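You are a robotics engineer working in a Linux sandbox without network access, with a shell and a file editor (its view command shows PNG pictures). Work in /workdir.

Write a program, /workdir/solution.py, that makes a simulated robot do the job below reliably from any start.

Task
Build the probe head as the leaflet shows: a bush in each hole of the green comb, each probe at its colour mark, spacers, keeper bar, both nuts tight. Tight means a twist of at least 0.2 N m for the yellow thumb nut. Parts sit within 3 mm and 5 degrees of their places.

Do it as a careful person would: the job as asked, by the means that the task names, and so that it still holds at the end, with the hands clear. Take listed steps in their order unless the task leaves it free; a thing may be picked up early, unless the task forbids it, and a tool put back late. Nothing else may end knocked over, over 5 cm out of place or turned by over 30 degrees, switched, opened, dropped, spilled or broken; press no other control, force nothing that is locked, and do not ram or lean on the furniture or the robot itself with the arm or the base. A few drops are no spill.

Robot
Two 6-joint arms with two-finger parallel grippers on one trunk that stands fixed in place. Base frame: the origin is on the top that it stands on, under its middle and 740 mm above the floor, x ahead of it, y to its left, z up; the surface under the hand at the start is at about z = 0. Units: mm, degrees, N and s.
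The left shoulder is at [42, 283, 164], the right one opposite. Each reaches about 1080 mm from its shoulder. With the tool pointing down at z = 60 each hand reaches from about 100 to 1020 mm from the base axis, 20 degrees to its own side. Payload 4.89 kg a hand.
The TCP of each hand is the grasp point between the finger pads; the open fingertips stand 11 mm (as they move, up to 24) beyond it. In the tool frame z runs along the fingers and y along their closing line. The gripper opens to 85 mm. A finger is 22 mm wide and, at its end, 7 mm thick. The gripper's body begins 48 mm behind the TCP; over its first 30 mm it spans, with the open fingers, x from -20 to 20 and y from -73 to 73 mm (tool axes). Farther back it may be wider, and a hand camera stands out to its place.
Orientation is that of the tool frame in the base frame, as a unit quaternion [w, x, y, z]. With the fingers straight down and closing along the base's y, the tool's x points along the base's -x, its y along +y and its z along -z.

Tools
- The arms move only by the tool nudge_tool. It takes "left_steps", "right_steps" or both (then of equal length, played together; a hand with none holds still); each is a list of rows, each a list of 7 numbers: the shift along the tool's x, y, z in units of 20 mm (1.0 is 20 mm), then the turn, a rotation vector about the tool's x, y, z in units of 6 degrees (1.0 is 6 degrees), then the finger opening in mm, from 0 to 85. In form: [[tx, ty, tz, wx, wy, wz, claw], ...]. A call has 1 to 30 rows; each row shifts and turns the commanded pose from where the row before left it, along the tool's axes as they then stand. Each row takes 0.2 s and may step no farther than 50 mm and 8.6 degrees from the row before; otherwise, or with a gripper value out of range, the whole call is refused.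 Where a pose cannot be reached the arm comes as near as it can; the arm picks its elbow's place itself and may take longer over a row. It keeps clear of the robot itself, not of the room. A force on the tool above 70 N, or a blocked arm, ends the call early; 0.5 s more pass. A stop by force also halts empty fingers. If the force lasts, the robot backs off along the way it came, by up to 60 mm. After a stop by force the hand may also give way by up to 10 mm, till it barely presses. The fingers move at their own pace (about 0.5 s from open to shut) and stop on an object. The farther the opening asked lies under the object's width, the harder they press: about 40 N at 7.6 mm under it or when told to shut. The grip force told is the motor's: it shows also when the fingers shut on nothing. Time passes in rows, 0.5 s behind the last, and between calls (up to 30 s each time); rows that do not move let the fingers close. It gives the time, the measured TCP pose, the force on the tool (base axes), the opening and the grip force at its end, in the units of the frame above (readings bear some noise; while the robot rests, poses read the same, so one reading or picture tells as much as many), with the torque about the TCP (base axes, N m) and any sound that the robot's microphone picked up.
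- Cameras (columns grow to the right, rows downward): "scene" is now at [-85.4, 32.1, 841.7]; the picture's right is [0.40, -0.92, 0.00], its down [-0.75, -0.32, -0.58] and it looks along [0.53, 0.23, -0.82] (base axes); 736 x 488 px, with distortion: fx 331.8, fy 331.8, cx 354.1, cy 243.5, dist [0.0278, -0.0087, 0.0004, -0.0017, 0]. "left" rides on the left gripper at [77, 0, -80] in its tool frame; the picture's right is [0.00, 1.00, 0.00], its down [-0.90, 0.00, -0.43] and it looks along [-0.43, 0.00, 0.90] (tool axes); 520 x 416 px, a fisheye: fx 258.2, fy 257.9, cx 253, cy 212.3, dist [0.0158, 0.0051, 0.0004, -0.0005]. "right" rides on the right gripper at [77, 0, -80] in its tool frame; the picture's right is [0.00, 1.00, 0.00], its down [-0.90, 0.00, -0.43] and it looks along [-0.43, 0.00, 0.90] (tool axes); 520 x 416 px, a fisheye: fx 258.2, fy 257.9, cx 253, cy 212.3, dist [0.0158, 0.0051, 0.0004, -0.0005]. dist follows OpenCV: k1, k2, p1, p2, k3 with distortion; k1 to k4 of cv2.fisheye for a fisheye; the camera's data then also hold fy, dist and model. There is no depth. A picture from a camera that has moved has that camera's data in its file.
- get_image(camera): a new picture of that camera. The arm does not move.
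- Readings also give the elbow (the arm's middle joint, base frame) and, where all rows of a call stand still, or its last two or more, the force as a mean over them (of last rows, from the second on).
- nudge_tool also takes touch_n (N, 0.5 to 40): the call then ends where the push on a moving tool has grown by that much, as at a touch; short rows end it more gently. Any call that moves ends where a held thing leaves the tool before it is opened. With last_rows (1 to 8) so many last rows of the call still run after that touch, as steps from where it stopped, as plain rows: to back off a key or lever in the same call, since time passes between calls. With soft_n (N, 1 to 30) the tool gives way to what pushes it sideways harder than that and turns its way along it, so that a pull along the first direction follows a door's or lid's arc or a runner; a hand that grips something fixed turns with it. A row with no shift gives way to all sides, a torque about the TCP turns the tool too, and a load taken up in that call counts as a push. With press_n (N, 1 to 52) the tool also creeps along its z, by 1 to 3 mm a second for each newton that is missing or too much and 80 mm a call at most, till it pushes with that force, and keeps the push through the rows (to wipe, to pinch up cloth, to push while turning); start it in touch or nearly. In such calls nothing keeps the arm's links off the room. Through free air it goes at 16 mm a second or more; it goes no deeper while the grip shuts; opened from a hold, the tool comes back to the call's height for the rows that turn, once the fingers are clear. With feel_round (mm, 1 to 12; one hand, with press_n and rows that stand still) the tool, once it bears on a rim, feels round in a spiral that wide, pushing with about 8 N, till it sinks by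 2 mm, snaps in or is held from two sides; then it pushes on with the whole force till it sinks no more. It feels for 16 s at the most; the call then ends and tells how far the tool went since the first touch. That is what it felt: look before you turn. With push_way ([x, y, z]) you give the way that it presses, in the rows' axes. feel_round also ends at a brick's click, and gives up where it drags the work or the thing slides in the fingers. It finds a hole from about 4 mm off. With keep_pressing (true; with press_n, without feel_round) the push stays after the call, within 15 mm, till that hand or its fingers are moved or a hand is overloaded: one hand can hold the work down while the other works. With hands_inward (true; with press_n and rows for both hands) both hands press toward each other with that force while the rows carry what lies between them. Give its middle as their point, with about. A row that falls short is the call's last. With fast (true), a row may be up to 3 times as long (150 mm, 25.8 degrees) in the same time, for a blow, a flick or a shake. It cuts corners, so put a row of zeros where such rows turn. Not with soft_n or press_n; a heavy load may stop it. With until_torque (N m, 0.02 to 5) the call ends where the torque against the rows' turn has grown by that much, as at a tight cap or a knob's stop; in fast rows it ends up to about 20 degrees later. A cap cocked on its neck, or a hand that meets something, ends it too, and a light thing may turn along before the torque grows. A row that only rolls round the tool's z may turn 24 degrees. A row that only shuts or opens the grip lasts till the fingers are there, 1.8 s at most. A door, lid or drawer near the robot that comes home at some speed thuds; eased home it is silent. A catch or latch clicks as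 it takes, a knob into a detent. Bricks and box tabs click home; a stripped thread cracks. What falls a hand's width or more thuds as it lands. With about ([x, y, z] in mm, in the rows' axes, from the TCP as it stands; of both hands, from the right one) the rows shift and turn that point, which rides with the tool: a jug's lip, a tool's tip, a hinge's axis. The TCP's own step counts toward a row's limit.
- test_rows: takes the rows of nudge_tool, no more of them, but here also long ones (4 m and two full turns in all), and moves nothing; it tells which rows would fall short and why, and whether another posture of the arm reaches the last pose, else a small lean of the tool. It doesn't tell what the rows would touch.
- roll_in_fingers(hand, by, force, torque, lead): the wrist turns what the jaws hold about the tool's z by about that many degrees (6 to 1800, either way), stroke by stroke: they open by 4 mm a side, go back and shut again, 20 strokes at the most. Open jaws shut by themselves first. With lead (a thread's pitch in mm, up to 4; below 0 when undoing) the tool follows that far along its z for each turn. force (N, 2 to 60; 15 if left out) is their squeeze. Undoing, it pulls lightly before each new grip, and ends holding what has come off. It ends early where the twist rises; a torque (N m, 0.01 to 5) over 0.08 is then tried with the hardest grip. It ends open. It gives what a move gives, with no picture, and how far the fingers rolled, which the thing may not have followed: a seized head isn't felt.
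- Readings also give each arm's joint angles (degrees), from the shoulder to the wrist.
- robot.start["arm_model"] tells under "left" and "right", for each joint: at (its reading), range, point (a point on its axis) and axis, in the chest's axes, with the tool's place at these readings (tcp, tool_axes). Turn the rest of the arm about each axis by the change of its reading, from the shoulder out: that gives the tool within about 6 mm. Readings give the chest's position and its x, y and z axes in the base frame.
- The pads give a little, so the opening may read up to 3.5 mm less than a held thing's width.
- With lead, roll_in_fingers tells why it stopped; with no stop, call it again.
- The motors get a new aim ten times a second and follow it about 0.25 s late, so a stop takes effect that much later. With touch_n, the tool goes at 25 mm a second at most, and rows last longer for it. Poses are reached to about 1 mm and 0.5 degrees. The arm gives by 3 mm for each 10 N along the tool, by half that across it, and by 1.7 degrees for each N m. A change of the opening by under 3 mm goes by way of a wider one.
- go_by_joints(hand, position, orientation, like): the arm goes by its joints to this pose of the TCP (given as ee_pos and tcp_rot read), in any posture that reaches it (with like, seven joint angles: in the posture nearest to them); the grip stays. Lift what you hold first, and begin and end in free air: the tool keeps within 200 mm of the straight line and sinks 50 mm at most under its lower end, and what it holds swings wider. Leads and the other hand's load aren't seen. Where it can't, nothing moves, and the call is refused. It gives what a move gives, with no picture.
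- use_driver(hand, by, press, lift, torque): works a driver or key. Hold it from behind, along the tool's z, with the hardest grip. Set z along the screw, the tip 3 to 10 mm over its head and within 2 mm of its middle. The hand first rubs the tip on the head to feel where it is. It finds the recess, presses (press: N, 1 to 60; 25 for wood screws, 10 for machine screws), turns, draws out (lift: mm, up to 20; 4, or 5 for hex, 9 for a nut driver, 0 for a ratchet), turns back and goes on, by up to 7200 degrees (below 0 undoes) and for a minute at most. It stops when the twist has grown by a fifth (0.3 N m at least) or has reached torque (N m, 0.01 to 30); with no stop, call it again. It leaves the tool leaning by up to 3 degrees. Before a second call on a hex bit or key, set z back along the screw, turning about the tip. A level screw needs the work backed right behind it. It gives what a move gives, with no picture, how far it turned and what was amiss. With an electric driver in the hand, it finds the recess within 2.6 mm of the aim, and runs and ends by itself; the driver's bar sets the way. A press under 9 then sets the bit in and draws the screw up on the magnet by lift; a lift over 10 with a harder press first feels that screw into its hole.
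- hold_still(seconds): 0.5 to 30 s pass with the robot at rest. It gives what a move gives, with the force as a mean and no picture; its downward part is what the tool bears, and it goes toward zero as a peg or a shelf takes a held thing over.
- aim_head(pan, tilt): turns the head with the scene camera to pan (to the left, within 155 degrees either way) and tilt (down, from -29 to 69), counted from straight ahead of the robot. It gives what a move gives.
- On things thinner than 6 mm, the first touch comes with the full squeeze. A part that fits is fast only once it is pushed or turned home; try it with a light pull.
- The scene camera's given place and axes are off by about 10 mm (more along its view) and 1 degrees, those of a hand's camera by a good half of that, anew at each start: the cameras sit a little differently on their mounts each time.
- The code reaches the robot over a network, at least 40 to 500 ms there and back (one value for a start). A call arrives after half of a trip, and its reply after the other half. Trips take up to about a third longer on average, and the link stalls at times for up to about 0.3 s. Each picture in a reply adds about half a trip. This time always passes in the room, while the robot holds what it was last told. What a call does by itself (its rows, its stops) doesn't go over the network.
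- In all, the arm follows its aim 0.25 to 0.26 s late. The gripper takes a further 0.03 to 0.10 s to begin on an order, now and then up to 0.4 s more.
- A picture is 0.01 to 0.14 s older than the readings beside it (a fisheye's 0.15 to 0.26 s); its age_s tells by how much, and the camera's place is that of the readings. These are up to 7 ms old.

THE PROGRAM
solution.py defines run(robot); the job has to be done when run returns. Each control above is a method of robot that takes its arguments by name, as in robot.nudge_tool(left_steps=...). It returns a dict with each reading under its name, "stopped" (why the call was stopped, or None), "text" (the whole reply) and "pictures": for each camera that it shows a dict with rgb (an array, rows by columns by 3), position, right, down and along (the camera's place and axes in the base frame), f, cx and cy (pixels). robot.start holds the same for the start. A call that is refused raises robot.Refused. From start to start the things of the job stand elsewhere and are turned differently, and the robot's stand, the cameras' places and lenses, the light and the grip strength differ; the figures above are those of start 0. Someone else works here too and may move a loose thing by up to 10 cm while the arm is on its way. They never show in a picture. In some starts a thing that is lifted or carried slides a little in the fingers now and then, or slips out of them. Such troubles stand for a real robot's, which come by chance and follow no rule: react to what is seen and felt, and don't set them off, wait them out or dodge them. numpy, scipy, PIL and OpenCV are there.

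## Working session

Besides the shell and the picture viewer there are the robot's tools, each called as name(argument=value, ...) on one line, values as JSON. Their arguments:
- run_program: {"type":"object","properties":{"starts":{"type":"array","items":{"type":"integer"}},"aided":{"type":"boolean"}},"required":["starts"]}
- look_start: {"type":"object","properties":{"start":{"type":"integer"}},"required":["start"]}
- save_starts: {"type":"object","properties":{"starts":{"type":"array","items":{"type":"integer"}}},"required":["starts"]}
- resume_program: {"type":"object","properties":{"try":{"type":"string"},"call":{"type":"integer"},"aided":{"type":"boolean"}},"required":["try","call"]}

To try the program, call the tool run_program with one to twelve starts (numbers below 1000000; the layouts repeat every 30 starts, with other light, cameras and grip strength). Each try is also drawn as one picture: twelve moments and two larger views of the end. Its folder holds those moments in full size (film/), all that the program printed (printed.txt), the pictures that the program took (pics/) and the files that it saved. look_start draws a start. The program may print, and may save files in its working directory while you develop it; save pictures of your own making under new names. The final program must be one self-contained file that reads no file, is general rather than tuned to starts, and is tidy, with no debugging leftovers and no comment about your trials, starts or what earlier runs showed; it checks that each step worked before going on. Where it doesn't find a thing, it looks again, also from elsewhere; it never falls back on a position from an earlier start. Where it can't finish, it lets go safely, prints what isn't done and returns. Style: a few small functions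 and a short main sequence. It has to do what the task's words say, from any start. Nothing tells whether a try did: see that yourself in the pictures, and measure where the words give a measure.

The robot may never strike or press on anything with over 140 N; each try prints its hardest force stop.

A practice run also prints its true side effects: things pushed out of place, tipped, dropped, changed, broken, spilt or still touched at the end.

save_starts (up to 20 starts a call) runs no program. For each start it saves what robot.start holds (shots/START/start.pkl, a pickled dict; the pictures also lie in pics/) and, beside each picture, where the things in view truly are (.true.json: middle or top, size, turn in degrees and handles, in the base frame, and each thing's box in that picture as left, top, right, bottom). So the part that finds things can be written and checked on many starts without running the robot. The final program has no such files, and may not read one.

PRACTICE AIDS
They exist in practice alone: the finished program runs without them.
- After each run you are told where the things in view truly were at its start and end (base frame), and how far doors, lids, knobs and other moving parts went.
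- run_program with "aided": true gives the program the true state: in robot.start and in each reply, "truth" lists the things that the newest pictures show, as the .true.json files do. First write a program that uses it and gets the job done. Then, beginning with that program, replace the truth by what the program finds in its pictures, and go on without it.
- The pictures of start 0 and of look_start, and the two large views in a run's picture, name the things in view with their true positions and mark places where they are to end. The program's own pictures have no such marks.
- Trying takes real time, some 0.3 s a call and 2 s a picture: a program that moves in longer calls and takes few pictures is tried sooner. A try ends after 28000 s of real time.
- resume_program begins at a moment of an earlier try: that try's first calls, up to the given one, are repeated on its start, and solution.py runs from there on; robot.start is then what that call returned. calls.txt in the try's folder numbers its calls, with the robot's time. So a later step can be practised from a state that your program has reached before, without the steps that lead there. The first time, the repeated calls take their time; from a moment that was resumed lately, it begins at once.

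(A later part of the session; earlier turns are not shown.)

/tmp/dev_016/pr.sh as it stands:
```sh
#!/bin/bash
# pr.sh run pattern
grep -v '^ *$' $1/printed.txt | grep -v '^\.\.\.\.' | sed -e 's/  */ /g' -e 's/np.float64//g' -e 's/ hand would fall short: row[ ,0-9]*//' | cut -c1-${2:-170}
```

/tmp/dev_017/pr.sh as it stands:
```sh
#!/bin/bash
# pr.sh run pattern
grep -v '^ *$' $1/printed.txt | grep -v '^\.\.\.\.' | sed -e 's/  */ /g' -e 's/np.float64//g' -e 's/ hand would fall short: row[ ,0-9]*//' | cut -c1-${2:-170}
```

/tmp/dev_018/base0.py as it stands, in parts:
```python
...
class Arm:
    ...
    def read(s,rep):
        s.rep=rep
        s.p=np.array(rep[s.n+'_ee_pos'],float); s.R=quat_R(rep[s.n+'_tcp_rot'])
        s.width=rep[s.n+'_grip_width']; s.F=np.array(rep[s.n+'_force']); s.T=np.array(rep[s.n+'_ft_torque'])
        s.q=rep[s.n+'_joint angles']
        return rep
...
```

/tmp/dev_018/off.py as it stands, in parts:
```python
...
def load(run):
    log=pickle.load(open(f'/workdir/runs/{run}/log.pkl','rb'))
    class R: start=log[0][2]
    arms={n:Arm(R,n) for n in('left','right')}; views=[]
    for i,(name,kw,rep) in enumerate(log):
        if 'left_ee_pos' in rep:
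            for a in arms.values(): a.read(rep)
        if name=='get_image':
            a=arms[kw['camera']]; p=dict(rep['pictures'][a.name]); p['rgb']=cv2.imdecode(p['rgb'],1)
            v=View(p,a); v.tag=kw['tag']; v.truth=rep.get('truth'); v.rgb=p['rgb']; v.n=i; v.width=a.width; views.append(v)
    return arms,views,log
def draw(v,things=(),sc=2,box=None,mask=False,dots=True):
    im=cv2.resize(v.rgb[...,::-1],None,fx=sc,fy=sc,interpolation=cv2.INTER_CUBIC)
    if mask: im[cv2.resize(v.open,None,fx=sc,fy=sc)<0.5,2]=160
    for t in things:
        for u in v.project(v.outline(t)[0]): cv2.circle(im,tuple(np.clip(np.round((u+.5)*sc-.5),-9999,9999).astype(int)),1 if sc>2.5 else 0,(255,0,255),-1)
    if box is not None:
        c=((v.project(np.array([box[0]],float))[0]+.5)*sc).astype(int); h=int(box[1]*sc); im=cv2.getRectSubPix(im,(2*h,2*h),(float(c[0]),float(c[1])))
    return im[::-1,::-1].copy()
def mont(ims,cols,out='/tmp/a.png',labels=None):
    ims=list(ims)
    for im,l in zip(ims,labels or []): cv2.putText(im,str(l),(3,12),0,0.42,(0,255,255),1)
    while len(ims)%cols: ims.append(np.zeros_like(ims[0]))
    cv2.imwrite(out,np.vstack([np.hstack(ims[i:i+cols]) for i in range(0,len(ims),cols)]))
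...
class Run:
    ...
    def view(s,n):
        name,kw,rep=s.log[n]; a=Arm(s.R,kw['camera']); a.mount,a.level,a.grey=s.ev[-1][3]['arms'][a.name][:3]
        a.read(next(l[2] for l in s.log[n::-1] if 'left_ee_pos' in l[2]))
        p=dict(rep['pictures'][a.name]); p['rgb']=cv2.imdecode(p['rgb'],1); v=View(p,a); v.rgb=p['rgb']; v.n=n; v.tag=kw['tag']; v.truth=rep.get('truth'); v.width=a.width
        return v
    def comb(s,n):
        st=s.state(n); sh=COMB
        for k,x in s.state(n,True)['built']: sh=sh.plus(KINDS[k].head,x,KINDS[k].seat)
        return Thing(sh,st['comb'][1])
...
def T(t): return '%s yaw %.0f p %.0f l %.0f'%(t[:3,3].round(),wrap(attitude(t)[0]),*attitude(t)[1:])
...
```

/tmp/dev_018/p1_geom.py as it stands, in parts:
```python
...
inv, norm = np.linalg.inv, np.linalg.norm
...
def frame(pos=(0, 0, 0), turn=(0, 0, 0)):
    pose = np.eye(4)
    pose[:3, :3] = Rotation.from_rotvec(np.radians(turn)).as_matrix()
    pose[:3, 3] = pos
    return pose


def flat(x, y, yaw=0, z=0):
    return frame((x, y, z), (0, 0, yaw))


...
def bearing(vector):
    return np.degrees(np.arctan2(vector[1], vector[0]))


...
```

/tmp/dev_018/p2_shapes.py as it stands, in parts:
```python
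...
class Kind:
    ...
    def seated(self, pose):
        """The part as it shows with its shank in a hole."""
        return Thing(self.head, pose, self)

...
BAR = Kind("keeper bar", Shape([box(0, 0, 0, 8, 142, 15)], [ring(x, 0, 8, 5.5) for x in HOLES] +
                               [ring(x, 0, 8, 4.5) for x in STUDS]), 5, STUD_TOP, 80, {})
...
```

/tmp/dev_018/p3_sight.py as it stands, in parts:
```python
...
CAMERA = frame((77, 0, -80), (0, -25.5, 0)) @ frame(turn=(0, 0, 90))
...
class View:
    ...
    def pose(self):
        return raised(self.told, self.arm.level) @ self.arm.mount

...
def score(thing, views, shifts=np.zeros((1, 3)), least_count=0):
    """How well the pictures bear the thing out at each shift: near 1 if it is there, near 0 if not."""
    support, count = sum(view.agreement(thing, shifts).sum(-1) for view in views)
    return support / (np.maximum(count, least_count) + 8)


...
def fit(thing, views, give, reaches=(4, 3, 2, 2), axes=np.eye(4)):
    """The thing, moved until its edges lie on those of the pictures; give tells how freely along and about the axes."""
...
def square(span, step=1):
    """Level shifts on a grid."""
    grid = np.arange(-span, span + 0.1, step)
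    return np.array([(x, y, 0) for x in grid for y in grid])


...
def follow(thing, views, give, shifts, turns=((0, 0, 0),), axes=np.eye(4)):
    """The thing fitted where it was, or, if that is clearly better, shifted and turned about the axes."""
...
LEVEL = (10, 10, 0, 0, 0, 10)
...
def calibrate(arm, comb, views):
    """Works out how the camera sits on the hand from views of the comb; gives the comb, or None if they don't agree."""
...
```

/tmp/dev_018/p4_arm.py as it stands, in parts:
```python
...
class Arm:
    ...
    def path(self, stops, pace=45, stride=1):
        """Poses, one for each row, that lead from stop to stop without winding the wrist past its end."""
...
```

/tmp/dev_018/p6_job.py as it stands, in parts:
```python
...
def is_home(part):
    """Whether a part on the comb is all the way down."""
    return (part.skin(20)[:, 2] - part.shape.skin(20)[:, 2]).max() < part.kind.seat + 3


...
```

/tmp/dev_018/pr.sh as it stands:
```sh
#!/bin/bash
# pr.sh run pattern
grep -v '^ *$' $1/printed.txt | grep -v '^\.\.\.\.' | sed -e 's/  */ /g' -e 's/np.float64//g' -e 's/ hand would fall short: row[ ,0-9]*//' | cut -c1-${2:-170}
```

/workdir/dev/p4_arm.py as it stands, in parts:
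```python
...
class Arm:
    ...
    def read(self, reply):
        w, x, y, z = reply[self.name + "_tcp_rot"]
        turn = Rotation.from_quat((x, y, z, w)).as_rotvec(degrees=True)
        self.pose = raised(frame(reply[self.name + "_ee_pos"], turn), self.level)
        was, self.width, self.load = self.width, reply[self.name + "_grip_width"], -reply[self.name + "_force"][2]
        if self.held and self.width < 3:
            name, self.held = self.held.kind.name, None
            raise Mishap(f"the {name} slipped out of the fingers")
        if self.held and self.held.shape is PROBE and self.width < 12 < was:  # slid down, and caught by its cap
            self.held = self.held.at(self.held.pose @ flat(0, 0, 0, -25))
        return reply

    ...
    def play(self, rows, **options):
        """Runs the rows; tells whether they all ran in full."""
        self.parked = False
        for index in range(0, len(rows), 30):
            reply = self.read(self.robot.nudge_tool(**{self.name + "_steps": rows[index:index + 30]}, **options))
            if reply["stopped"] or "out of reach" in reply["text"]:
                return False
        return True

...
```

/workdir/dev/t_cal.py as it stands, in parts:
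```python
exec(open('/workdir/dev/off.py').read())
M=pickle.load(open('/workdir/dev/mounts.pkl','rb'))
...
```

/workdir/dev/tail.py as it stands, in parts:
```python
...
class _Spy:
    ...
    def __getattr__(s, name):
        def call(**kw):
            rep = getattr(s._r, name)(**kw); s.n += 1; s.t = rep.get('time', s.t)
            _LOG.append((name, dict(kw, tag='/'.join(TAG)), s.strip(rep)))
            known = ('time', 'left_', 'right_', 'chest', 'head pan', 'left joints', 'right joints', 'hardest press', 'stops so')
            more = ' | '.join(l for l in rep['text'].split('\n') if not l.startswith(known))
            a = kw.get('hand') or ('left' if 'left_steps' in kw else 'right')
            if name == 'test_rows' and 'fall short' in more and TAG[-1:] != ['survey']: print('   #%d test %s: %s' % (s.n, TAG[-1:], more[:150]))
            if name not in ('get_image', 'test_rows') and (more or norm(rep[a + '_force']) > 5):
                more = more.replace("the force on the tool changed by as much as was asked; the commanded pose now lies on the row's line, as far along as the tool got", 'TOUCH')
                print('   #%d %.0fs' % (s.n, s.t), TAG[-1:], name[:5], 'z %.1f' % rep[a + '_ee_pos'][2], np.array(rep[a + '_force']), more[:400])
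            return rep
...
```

View /tmp/a.png

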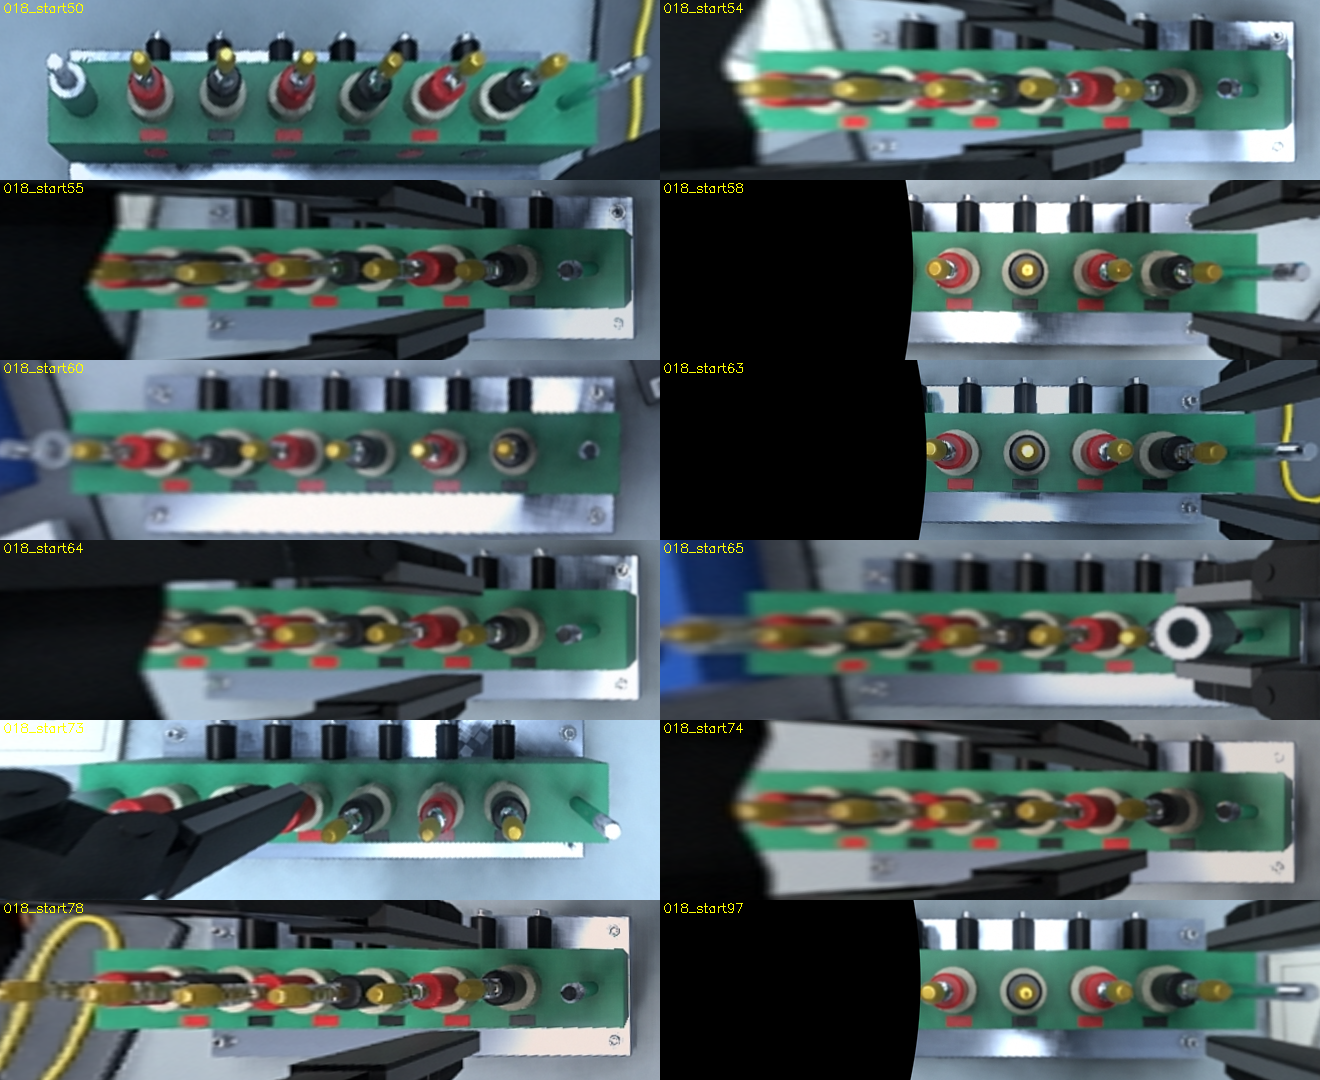

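```bash
cd /workdir; cat > /tmp/v8.py <<'E'
exec(open('/workdir/dev/off.py').read())
import os
def tool(rep,n):
    w,x,y,z=rep[n+'_tcp_rot']; return frame(rep[n+'_ee_pos'],Rotation.from_quat((x,y,z,w)).as_rotvec(degrees=True))
for f in sorted(glob.glob('/workdir/runs/01[5-8]_*')):
    log=pickle.load(open(f+'/log.pkl','rb')); last=None
    for i,(name,kw,rep) in enumerate(log):
        if name=='nudge_tool' and 'out of reach' in rep['text']:
            n='left' if 'left_steps' in kw else 'right'; p=tool(last,n)
            for r in kw[n+'_steps']: p=p@frame(np.array(r[:3])*20,np.array(r[3:6])*6)
            d=inv(p)@tool(rep,n); line=[l for l in rep['text'].split('\n') if 'out of reach' in l][0]
            print(os.path.basename(f),i,kw['tag'][-22:],len(kw[n+'_steps']),'miss %.1f %.1f'%(norm(d[:3,3]),norm(Rotation.from_matrix(d[:3,:3]).as_rotvec(degrees=True))),line[line.index('can:'):][:130],'|',(rep['stopped'] or '')[:50])
        if 'left_ee_pos' in rep: last=rep
E
OMP_NUM_THREADS=1 python /tmp/v8.py
```

```text
015_start31 504 add/fetch/pick 8 miss 4.0 0.5 can: row 7 (row 7: the arm would meet the robot's body; short by 3.0 mm and 0.0 degrees) | 
015_start31 832 add/fetch/pick 10 miss 4.5 0.3 can: row 9 (row 9: the arm would meet the robot's body; short by 4.0 mm and 0.0 degrees) | 
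015_start31 1010 add/fetch/examine 28 miss 117.0 0.5 can: row 23 (row 23: the arm would meet the other arm; short by 36.0 mm and 0.0 degrees) | 
015_start36 578 add/fetch/pick 8 miss 15.7 0.4 can: row 5 (row 5: the arm would meet the robot's body; short by 5.0 mm and 0.0 degrees) | 
015_start38 552 add/survey 19 miss 6.5 1.0 can: row 17 (row 17: the arm would meet the other arm; short by 5.0 mm and 1.0 degrees) | 
015_start40 682 add/fetch/examine 30 miss 232.1 0.5 can: row 23 (row 23: the arm would meet the other arm; short by 34.0 mm and 0.0 degrees) | 
015_start6 677 add/fetch/examine 28 miss 193.9 0.3 can: row 20 (row 20: the arm would meet the other arm; short by 41.0 mm and 0.0 degrees) | 
016_start36 672 add/fetch/examine 28 miss 193.7 0.2 can: row 20 (row 20: the arm would meet the other arm; short by 41.0 mm and 0.0 degrees) | 
016_start68 505 add/fetch/examine 29 miss 66.0 0.5 can: row 26 (row 26: the arm would meet the other arm; short by 25.0 mm and 0.0 degrees) | 
016_start70 633 add/fetch/examine 30 miss 221.3 0.1 can: row 23 (row 23: the arm would meet the other arm; short by 22.0 mm and 0.0 degrees) | 
016_start70 822 add/fetch/pick 9 miss 8.8 0.2 can: row 8 (row 8: the arm would meet the robot's body; short by 5.0 mm and 0.0 degrees) | 
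016_start70 852 add/fetch/pick 7 miss 9.6 0.3 can: row 5 (row 5: the arm would meet the robot's body; short by 5.0 mm and 0.0 degrees) | 
017_start21 504 add/fetch/examine 17 miss 205.7 18.6 can: row 9 (row 9: the arm would meet the other arm; short by 34.0 mm and 4.0 degrees) | stopped in row 9 (left hand): the arm was blocked 
017_start66 631 add/fetch/pick 27 miss 128.7 0.3 can: row 23 (row 23: the arm would meet the other arm; short by 39.0 mm and 0.0 degrees) | 
018_start55 505 add/fetch/examine 28 miss 54.9 0.3 can: row 25 (row 25: the arm would meet the other arm; short by 9.0 mm and 0.0 degrees) | 
018_start58 246 add/survey 12 miss 6.7 0.4 can: row 10 (row 10: the arm would meet the robot's body; short by 4.0 mm and 0.0 degrees) | 
018_start58 288 add/survey 12 miss 4.3 0.3 can: row 10 (row 10: the arm would meet the robot's body; short by 4.0 mm and 0.0 degrees) | 
018_start58 633 add/fetch/examine 30 miss 190.1 0.2 can: row 22 (row 22: the arm would meet the other arm; short by 31.0 mm and 0.0 degrees) | 
```

```bash
cd /workdir; rm -f /tmp/a.png; cat > /tmp/v9.py <<'E'
exec(open('/workdir/dev/off.py').read())
r=Run('018_start97'); print([ (n,a[0][:3,3].round(1),round(a[1],1)) for n,a in r.ev[-1][3]['arms'].items()])
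ims=[];labs=[]
for a,z in ((478,488),(534,544)):
    vs=[r.view(n) for n in r.pics if a<n<=z]; comb=r.comb(a)
    rises=np.outer(np.arange(-2, 20, 0.5), (0, 0, 1))
    for k in range(1,len(vs)+1):
        views=vs[:k]; comb=follow(comb,views,LEVEL,square(5)); seat=comb.pose@flat(0,0,0,80)
        part=follow(BAR.seated(seat), views, (0.5, 0.5, 1, 0.3, 0.3, 0), rises, np.outer((0,-4,4), (0, 1, 0)), seat)
        free=fit(part,views,(3,3,3,2,2,3),(5,4,3,2,2))
        print(vs[k-1].n,comb.pose[:3,3],bearing(comb.pose[:,0]).round(1),round(comb.score,2),'bar',part.pose[:3,3],round(part.score,2),is_home(part),'free',free.pose[:3,3],free.pose[2,:2],round(free.score,2),'single comb',follow(comb,[vs[k-1]],LEVEL,square(5)).pose[:2,3])
        ims.append(draw(vs[k-1],[part],2,box=(seat[:3,3],120)));labs.append(vs[k-1].n)
mont(ims,3,labels=labs)
E
OMP_NUM_THREADS=1 python /tmp/v9.py
```

```text
[('left', array([ 2.8, -1.5, 14.7]), np.float64(2.4)), ('right', array([ 2.9, -5.1,  9.5]), np.float64(0.5))]
481 [284.57  76.88   0.  ] -2.5 0.33 bar [284.7   76.65  86.04] 0.43 False free [286.23  76.36  84.4 ] [-0.01  0.01] 0.6 single comb [284.58  76.9 ]
485 [284.84  76.68   0.  ] -2.4 0.32 bar [285.78  76.31  84.28] 0.46 False free [286.18  76.24  83.51] [0.   0.01] 0.55 single comb [285.7   76.47]
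488 [285.08  76.39   0.  ] -2.3 0.26 bar [285.74  76.12  81.7 ] 0.37 True free [286.23  76.3   83.32] [0.   0.01] 0.43 single comb [285.23  76.12]
537 [283.54  76.89   0.  ] -2.3 0.36 bar [284.33  76.48  84.19] 0.54 False free [284.81  76.44  83.86] [-0.01 -0.  ] 0.56 single comb [283.49  76.98]
541 [284.06  76.68   0.  ] -2.2 0.32 bar [284.47  76.29  83.14] 0.51 False free [284.77  76.5   83.7 ] [-0.01  0.02] 0.53 single comb [285.45  76.34]
544 [284.8   76.52   0.  ] -2.2 0.27 bar [285.38  76.47  81.74] 0.41 True free [285.48  76.53  82.  ] [0.01 0.01] 0.41 single comb [284.92  76.27]
```

View /tmp/a.png

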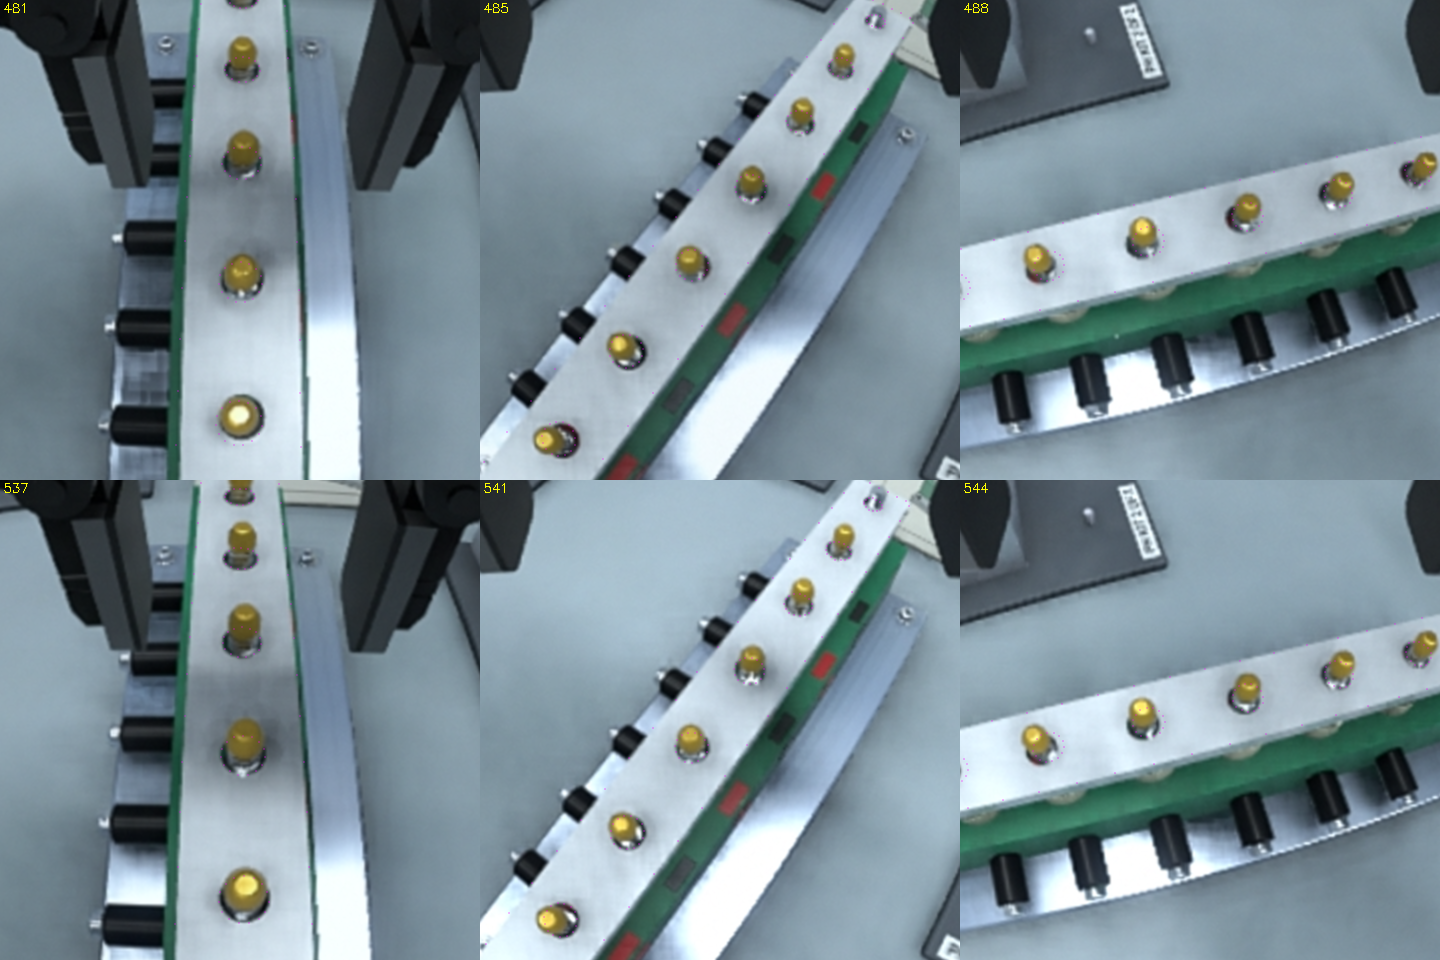

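```bash
cd /workdir; cat > /tmp/v10.py <<'E'
exec(open('/workdir/dev/off.py').read())
import os,re
for f in sorted(glob.glob('/workdir/runs/018_*')):
    ev=pickle.load(open(f+'/events.pkl','rb')); st=ev[-1][3]; txt=open(f+'/printed.txt').read()
    z=lambda k:[x.split()[-1] for x in re.findall(r"inspect %s \[(.*?)\]"%k,txt)]
    print(os.path.basename(f),*['%s %.1f %s %s'%(n[0],a[1],a[0][:3,3].round(1),Rotation.from_matrix(a[0][:3,:3]).as_rotvec(degrees=True).round(1)) for n,a in st['arms'].items()],z('bush')[::2],z('keeper bar'),z('nut'))
r=Run('018_start97'); ns=[n for n in r.pics if r.log[n][1]['tag'].endswith('overview/use')]; print(ns)
vs=[r.view(n) for n in ns]; comb=r.comb(ns[-1]+1); print(comb.pose[:3,3],bearing(comb.pose[:,0]))
for v in vs:
    own=fit(comb,[v],(8,8,8,2,2,3),(5,4,3,2,2)); print(v.n,T(v.tool),round(score(comb,[v])[0],2),'own',round(own.score,2),(own.pose-comb.pose)[:3,3],own.pose[2,:2]*57)
arm=vs[0].arm
for v in vs: v.arm=arm
for k in range(3):
    c=calibrate(arm,comb,vs); print(arm.level,arm.mount[:3,3],c.pose[:3,3],c.score); comb=c
print(inv(r.view(ns[0]).arm.camera)@CAMERA)
E
OMP_NUM_THREADS=1 python /tmp/v10.py; dev/pr.sh runs/018_start97 200 | grep -v "test \[" | head -22
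```

```text
018_start50 l 0.6 [ 1.3 -4.1 -0.6] [0.2 0.3 0.2] r -0.3 [ 1.8 -0.9 -4.4] [-0.2  0.5  0.4] ['28.3', '28.5', '28.7'] ['80.4'] ['87.5', '87.4']
018_start54 l 0.4 [-4.8 -2.6  9.7] [-0.6 -0.1 -0.2] r 0.4 [ 4.2  1.9 -1.3] [0.1 0.5 0.2] ['28.8', '28.3', '28.4'] ['81.1'] ['87.6', '87.']
018_start55 l 0.3 [ 4.6  1.1 -0.6] [-0.   0.5 -0.4] r -0.4 [-2.3  2.  -3. ] [ 0.1 -0.2  0.1] ['28.2', '28.', '27.8'] ['80.4'] ['87.7', '87.4']
018_start58 l 1.4 [-1.2  1.3  0.3] [-0.2  0.4 -0.5] r -0.3 [-2.4  2.7  1.3] [-0.1  0.1  0.3] ['28.9', '28.5', '28.8'] ['80.9'] ['87.2', '87.4']
018_start60 l 1.0 [1.9 5.3 0.2] [0.5 0.5 0.8] r -0.5 [-1.8  4.2  2.7] [ 0.1  0.7 -0.3] ['29.2', '28.8', '29.5'] ['80.8'] ['87.7', '86.5']
018_start63 l 0.6 [-6.9  1.3 -2.1] [ 0.   0.5 -0.3] r -0.4 [-3.5 -1.5 15.8] [ 0.4 -0.3  0.3] ['28.2', '28.2', '28.7'] ['80.8'] ['87.5', '87.5']
018_start64 l 0.4 [ 0.2 -2.9  8.2] [0.6 0.6 0.4] r 0.4 [ -6.2  -0.6 -18.6] [-0.3 -0.6 -0. ] ['29.3', '28.6', '28.8'] ['81.'] ['87.6', '87.']
018_start65 l 0.5 [ 1.1 -1.7  0.1] [-0.1  0.3 -0.4] r -0.2 [1.6 4.1 1.2] [ 0.1  0.7 -1. ] ['28.6', '28.6', '28.6'] ['81.9'] ['87.8', '86.9']
018_start73 l 1.1 [-0.9 -1.5 11.4] [ 0.3  0.1 -0.1] r -0.7 [-3.7  0.3 -4.8] [ 0.2 -0.  -0.3] ['28.5', '29.5', '28.3'] ['81.1'] ['87.6', '86.7']
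018_start74 l 0.8 [ 0.4  1.1 -1.8] [-0.  -0.2 -1. ] r 0.1 [-3.4 -3.5 -4.8] [ 0.2 -0.1  0.5] ['29.1', '28.6', '28.5'] ['81.2'] ['88.', '86.8']
018_start78 l 0.6 [ 0.6 -0.6  8.2] [0.4 0.5 0.2] r -0.5 [-4.9  4.1  8. ] [-0.1  0.2 -0.2] ['29.2', '28.4', '29.1'] ['80.9'] ['87.4', '87.2']
018_start97 l 2.4 [ 2.8 -1.5 14.7] [0.2 0.2 0. ] r 0.5 [ 2.9 -5.1  9.5] [-0.3  0.1 -0.1] ['27.5', '29.3', '29.7'] ['81.8'] ['87.9', '85.9']
[12, 15, 18, 21, 24]
[286.76  76.14   0.  ] -2.344078822738826
12 [291.  75. 166.] yaw -107 p 0 l 0 0.5 own 0.71 [2.36 0.5  2.95] [ 0.89 -0.12]
15 [292.  75. 168.] yaw -62 p 15 l -0 0.57 own 0.73 [0.79 1.58 2.31] [0.69 0.5 ]
18 [289.  78. 168.] yaw -37 p -35 l 0 0.56 own 0.72 [0.44 0.84 3.59] [0.37 0.56]
21 [292.  76. 167.] yaw -7 p -10 l -0 0.54 own 0.69 [-1.13  1.08  2.9 ] [-0.02  0.71]
24 [290.  76. 166.] yaw 33 p -0 l 0 0.54 own 0.7 [-2.1   0.12  2.85] [-0.55  0.69]
0.45677255956564916 [ 4.65 -0.97 16.24] [286.92  75.52   0.  ] 0.7186109271480262
0.4636381425953939 [ 4.66 -0.98 16.25] [286.92  75.52   0.  ] 0.7185733054497356
0.45891664795421455 [ 4.66 -0.98 16.25] [286.92  75.52   0.  ] 0.7185055002019609
[[ 1.  0.  0. -0.]
 [-0.  1. -0.  0.]
 [-0. -0.  1. -0.]
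 [ 0.  0.  0.  1.]]
#27 52s overview ('left', '[286.8 76.1 0. ] t0 s0.55', -2, '[ 399.2 -162. 0. ] t0 s0.53') (15 cpu)
#27 52s add =========== bush -90
#45 75s survey ke84(296,455) bu57(398,296) bu54(366,415) bu50(488,325) bu48(426,474) bu44(481,400) bu42(366,475) (15 cpu)
#45 75s examine 
#47 75s pick ('left', 'bush [398.3 296.9 1.8] t0 s0.58', '[398.3 296.9 55.8] yaw 5 p 0.0 l 0.0')
#50 94s look_closely d [ 1. -1. 0.2] s0.74 
#53 98s look_closely d [-0.2 -0.5 1. ] s0.64 
#56 103s pick ('held [ 0.1 -0. 55. ] r [0. 0. 0.] s0.00', 23.6) 
#59 108s look_at_held held [ 0.1 0. 54.4] r [ 0. 0. -0.] s0.54 
 #60 114s ['aim'] nudge z 111.2 [-0.8 0.2 0.3] stopped in row 19 (left hand): TOUCH
#61 114s look_at_held held [ 0.1 -0.1 54.5] r [ 0. 0. -0.] s0.57 
#64 117s look_at_held held [ 0.1 0.1 54.5] r [ 0. 0. -0.] s0.56 
#66 122s look_at_held held [ 0.1 -0.1 54.5] r [ 0. 0. -0.] s0.58 
#68 124s look_at_held held [ 0.1 -0.1 54.5] r [ 0. 0. -0.] s0.60 
#69 126s aim ('[198.6 80.7 116. ] yaw -2 p -0.1 l -0.0', '[289.2 75.7 0. ] t0 s0.47') 
 #70 128s ['insert'] nudge z 111.5 [-0.2 -0.3 -0.1] stopped in row 4 (left hand): TOUCH
 #71 142s ['insert'] nudge z 82.8 [-1. 0.7 0.3] the left tool went since the first touch: [-3.9, -0.2, -28.8] | stopped in row 5 (left hand): it sank and bears again, or is held from two sides; the co
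 #72 144s ['insert'] nudge z 82.8 [ 0.6 -0.3 0.6] stopped in row 2 (left hand): TOUCH
#75 147s inspect bush [197.4 79.9 27.5] t0 s0.72 
#75 147s add =========== bush -54
#75 147s examine 
#77 147s pick ('left', 'bush [366.2 415.1 12. ] t0 s0.55', '[366.2 415.1 66. ] yaw 32 p 0.0 l 0.0')
```

```bash
cd /workdir; cat > /tmp/v11.py <<'E'
exec(open('/workdir/dev/off.py').read())
import os,re,sys
for f in sorted(glob.glob('/workdir/runs/01[5-8]_*'))[int(sys.argv[1])::2]:
    r=Run(os.path.basename(f)); out=[]
    for name in ('left','right'):
        ns=[n for n in r.pics if r.log[n][1]['tag'].endswith('/use') and r.log[n][1]['camera']==name]
        if not ns or r.ev[-1][3]['arms'][name][2] is None: continue
        vs=[r.view(n) for n in ns]; arm=vs[0].arm; comb=r.comb(ns[-1])
        for v in vs: v.arm=arm
        l0,m0,s0=arm.level,arm.mount[:3,3].copy(),score(comb,vs)[0]; res=[]
        for k in range(2):
            t=time.time(); c=calibrate(arm,comb,vs)
            res.append('None' if not c else '%.1f d%.1f s%.2f'%(arm.level,norm(arm.mount[:3,3]-m0),c.score)); comb=c or comb
        out.append('%s%d z%3.0f %.1f s%.2f -> %s'%(name[0],len(ns),m0[2],l0,s0,' -> '.join(res)))
    print(os.path.basename(f)[:3],os.path.basename(f)[9:],' | '.join(out),flush=True)
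print(time.time()-t)
E
(OMP_NUM_THREADS=1 timeout 570 python /tmp/v11.py 0 > /tmp/o0.txt 2>&1 & OMP_NUM_THREADS=1 timeout 570 python /tmp/v11.py 1 > /tmp/o1.txt 2>&1; wait); cat /tmp/o0.txt /tmp/o1.txt | sort
```

```text
015 31 l5 z -6 0.4 s0.71 -> 0.4 d0.3 s0.71 -> 0.4 d0.3 s0.71 | r5 z -2 0.6 s0.54 -> 0.6 d0.2 s0.54 -> 0.6 d0.2 s0.54
015 32 l5 z -3 0.7 s0.58 -> 0.7 d0.0 s0.58 -> 0.7 d0.1 s0.58 | r5 z-11 -0.2 s0.57 -> -0.2 d0.1 s0.57 -> -0.1 d0.1 s0.57
015 36 l5 z 12 0.9 s0.71 -> 0.9 d0.1 s0.71 -> 0.9 d0.1 s0.71 | r5 z -0 -0.2 s0.58 -> -0.1 d0.1 s0.58 -> -0.1 d0.0 s0.59
015 38 l5 z-13 0.4 s0.74 -> 0.3 d0.3 s0.74 -> 0.3 d0.3 s0.74 | r5 z  6 0.3 s0.59 -> 0.4 d0.1 s0.59 -> 0.4 d0.1 s0.59
015 39 l5 z -9 1.0 s0.70 -> 1.0 d0.2 s0.70 -> 1.0 d0.1 s0.70 | r5 z  0 0.2 s0.52 -> 0.2 d0.3 s0.52 -> 0.1 d0.3 s0.52
015 40 l5 z-11 1.2 s0.72 -> 1.2 d0.0 s0.72 -> 1.2 d0.1 s0.72 | r5 z  2 0.2 s0.57 -> 0.2 d0.0 s0.57 -> 0.2 d0.0 s0.57
015 41 l5 z 11 0.6 s0.74 -> 0.6 d0.1 s0.74 -> 0.7 d0.1 s0.74 | r5 z -7 -0.4 s0.59 -> -0.4 d0.1 s0.60 -> -0.4 d0.1 s0.60
015 45 l5 z-13 0.5 s0.70 -> 0.5 d0.3 s0.70 -> 0.5 d0.3 s0.70 | r10 z  9 -0.5 s0.55 -> -0.4 d0.1 s0.55 -> -0.4 d0.1 s0.55
015 47 l5 z  8 1.1 s0.61 -> 1.1 d0.1 s0.61 -> 1.1 d0.0 s0.61 | r5 z  3 -0.0 s0.57 -> -0.0 d0.0 s0.58 -> -0.0 d0.1 s0.58
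015 6 l5 z-10 1.0 s0.72 -> 1.0 d0.2 s0.72 -> 1.0 d0.2 s0.72 | r5 z  3 -0.1 s0.59 -> -0.2 d0.2 s0.59 -> -0.3 d0.2 s0.59
015 69 l5 z -3 0.8 s0.70 -> 0.8 d0.0 s0.70 -> 0.8 d0.1 s0.70 | r5 z -5 -0.1 s0.55 -> -0.3 d0.3 s0.55 -> -0.2 d0.3 s0.55
015 75 l5 z  4 0.4 s0.72 -> 0.5 d0.0 s0.72 -> 0.4 d0.0 s0.72 | r5 z -0 0.0 s0.55 -> 0.0 d0.3 s0.55 -> 0.1 d0.3 s0.55
016 36 l5 z 12 1.1 s0.71 -> 1.1 d0.1 s0.71 -> 1.1 d0.1 s0.71 | r5 z -0 -0.3 s0.59 -> -0.4 d0.1 s0.59 -> -0.4 d0.1 s0.59
016 39 l5 z -9 0.9 s0.70 -> 0.9 d0.1 s0.70 -> 0.9 d0.1 s0.70 | r5 z  0 0.2 s0.53 -> -0.1 d0.3 s0.53 -> 0.0 d0.3 s0.53
016 66 l5 z -3 0.8 s0.71 -> 0.8 d0.0 s0.71 -> 0.8 d0.0 s0.71
016 68 l5 z -5 1.1 s0.73 -> 1.0 d0.0 s0.73 -> 1.0 d0.0 s0.73 | r5 z -6 -0.1 s0.60 -> -0.1 d0.1 s0.60 -> -0.2 d0.2 s0.60
016 69 l5 z -3 1.0 s0.70 -> 1.1 d0.1 s0.71 -> 1.1 d0.1 s0.70 | r5 z -5 -0.3 s0.55 -> -0.3 d0.1 s0.54 -> -0.3 d0.1 s0.55
016 70 l5 z-11 0.6 s0.72 -> 0.6 d0.1 s0.72 -> 0.6 d0.1 s0.72 | r5 z -4 -0.9 s0.58 -> -0.9 d0.1 s0.58 -> -0.9 d0.1 s0.58
016 71 l5 z  4 0.6 s0.73 -> 0.6 d0.0 s0.72 -> 0.6 d0.1 s0.72
016 72 l5 z  6 0.5 s0.73 -> 0.5 d0.0 s0.73 -> 0.5 d0.0 s0.73 | r5 z -4 0.2 s0.58 -> 0.3 d0.1 s0.58 -> 0.3 d0.1 s0.58
016 76 l5 z -3 1.4 s0.70 -> 1.4 d0.1 s0.70 -> 1.4 d0.1 s0.70 | r5 z-11 0.5 s0.54 -> 0.6 d0.4 s0.54 -> 0.6 d0.4 s0.54
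016 77 l5 z -6 1.0 s0.72 -> 1.0 d0.1 s0.72 -> 1.1 d0.1 s0.72 | r5 z -5 -0.4 s0.56 -> -0.4 d0.1 s0.56 -> -0.4 d0.1 s0.56
016 79 l5 z-10 0.6 s0.71 -> 0.6 d0.1 s0.71 -> 0.6 d0.1 s0.71 | r5 z -0 -0.3 s0.57 -> -0.3 d0.1 s0.57 -> -0.4 d0.1 s0.57
017 20 l5 z-18 0.9 s0.69 -> 1.1 d0.4 s0.69 -> 1.1 d0.5 s0.69 | r5 z  8 -0.1 s0.56 -> -0.1 d0.2 s0.56 -> -0.1 d0.2 s0.56
017 21 l5 z  6 0.7 s0.72 -> 0.7 d0.1 s0.72 -> 0.7 d0.0 s0.72 | r5 z -2 -0.3 s0.55 -> -0.4 d0.3 s0.55 -> -0.4 d0.3 s0.55
017 22 l5 z -1 0.4 s0.74 -> 0.4 d0.0 s0.74 -> 0.4 d0.0 s0.74 | r10 z-15 -0.3 s0.57 -> -0.3 d0.1 s0.57 -> -0.3 d0.2 s0.57
017 23 l5 z -3 0.3 s0.71 -> 0.3 d0.1 s0.71 -> 0.3 d0.1 s0.71 | r5 z  7 0.2 s0.57 -> 0.2 d0.0 s0.57 -> 0.2 d0.1 s0.57
017 24 l5 z  4 0.1 s0.73 -> 0.1 d0.0 s0.73 -> 0.1 d0.1 s0.73
017 25 l5 z 11 1.0 s0.71 -> 1.0 d0.0 s0.71 -> 1.0 d0.0 s0.71 | r5 z -6 0.2 s0.54 -> 0.2 d0.2 s0.54 -> 0.2 d0.1 s0.54
017 26 l5 z  4 0.4 s0.71 -> 0.4 d0.1 s0.71 -> 0.4 d0.1 s0.71 | r5 z-13 0.2 s0.70 -> 0.2 d0.2 s0.70 -> 0.2 d0.1 s0.70
017 27 l5 z -5 1.5 s0.73 -> 1.4 d0.4 s0.73 -> 1.5 d0.5 s0.73 | r5 z-13 -0.6 s0.59 -> -0.0 d1.5 s0.60 -> -0.0 d1.4 s0.60
017 28 l5 z  4 0.8 s0.73 -> 0.8 d0.2 s0.73 -> 0.8 d0.2 s0.73 | r5 z  5 0.1 s0.59 -> 0.1 d0.2 s0.59 -> 0.1 d0.2 s0.59
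017 29 l5 z 14 0.2 s0.72 -> 0.1 d0.6 s0.72 -> 0.1 d0.6 s0.72 | r5 z -8 -0.0 s0.59 -> 0.0 d0.1 s0.58 -> -0.0 d0.1 s0.58
017 66 l5 z -2 0.7 s0.71 -> 0.8 d0.1 s0.71 -> 0.8 d0.1 s0.71 | r5 z  9 -0.0 s0.59 -> -0.1 d0.2 s0.60 -> -0.0 d0.2 s0.60
017 71 l5 z  4 0.6 s0.73 -> 0.6 d0.1 s0.72 -> 0.6 d0.1 s0.72 | r5 z -8 -0.0 s0.57 -> -0.1 d0.1 s0.57 -> -0.1 d0.1 s0.57
018 50 l5 z -1 0.6 s0.72 -> 0.6 d0.0 s0.72 -> 0.6 d0.0 s0.72 | r5 z -4 -0.3 s0.56 -> -0.3 d0.2 s0.56 -> -0.3 d0.2 s0.56
018 54 l5 z 10 0.4 s0.73 -> 0.4 d0.1 s0.73 -> 0.4 d0.1 s0.73 | r5 z -1 0.4 s0.59 -> 0.3 d0.2 s0.59 -> 0.3 d0.2 s0.59
018 55 l5 z -1 0.3 s0.71 -> 0.3 d0.1 s0.71 -> 0.3 d0.1 s0.71 | r5 z -3 -0.4 s0.54 -> -0.4 d0.1 s0.54 -> -0.4 d0.1 s0.54
018 58 l5 z  0 1.4 s0.73 -> 1.4 d0.1 s0.73 -> 1.4 d0.1 s0.73 | r5 z  1 -0.3 s0.53 -> -0.3 d0.2 s0.53 -> -0.2 d0.2 s0.53
018 60 l5 z  0 1.0 s0.72 -> 1.0 d0.1 s0.72 -> 1.0 d0.1 s0.72 | r5 z  3 -0.5 s0.55 -> -0.5 d0.1 s0.55 -> -0.5 d0.1 s0.56
018 63 l5 z -2 0.6 s0.74 -> 0.7 d0.0 s0.74 -> 0.7 d0.1 s0.74 | r10 z 16 -0.4 s0.56 -> -0.3 d0.1 s0.56 -> -0.3 d0.1 s0.56
018 64 l5 z  8 0.4 s0.72 -> 0.4 d0.1 s0.72 -> 0.4 d0.1 s0.72 | r10 z-19 0.4 s0.57 -> 0.4 d0.2 s0.57 -> 0.4 d0.2 s0.57
018 65 l5 z  0 0.5 s0.74 -> 0.6 d0.1 s0.74 -> 0.6 d0.0 s0.74 | r5 z  1 -0.2 s0.57 -> -0.2 d0.2 s0.57 -> -0.2 d0.1 s0.57
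018 73 l5 z 11 1.1 s0.62 -> 1.1 d0.2 s0.62 -> 1.1 d0.1 s0.62 | r5 z -5 -0.7 s0.57 -> -0.7 d0.1 s0.57 -> -0.7 d0.1 s0.57
018 74 l5 z -2 0.8 s0.71 -> 0.8 d0.0 s0.71 -> 0.8 d0.0 s0.71 | r5 z -5 0.1 s0.70 -> 0.1 d0.1 s0.70 -> 0.1 d0.1 s0.70
018 78 l5 z  8 0.6 s0.72 -> 0.6 d0.1 s0.72 -> 0.6 d0.0 s0.72 | r5 z  8 -0.5 s0.57 -> -0.4 d0.1 s0.57 -> -0.4 d0.1 s0.57
018 97 l5 z 15 2.4 s0.55 -> 0.5 d2.4 s0.72 -> 0.5 d2.4 s0.72 | r5 z  9 0.5 s0.56 -> 0.4 d0.1 s0.56 -> 0.4 d0.1 s0.56
3.6888504028320312
4.209242343902588
```

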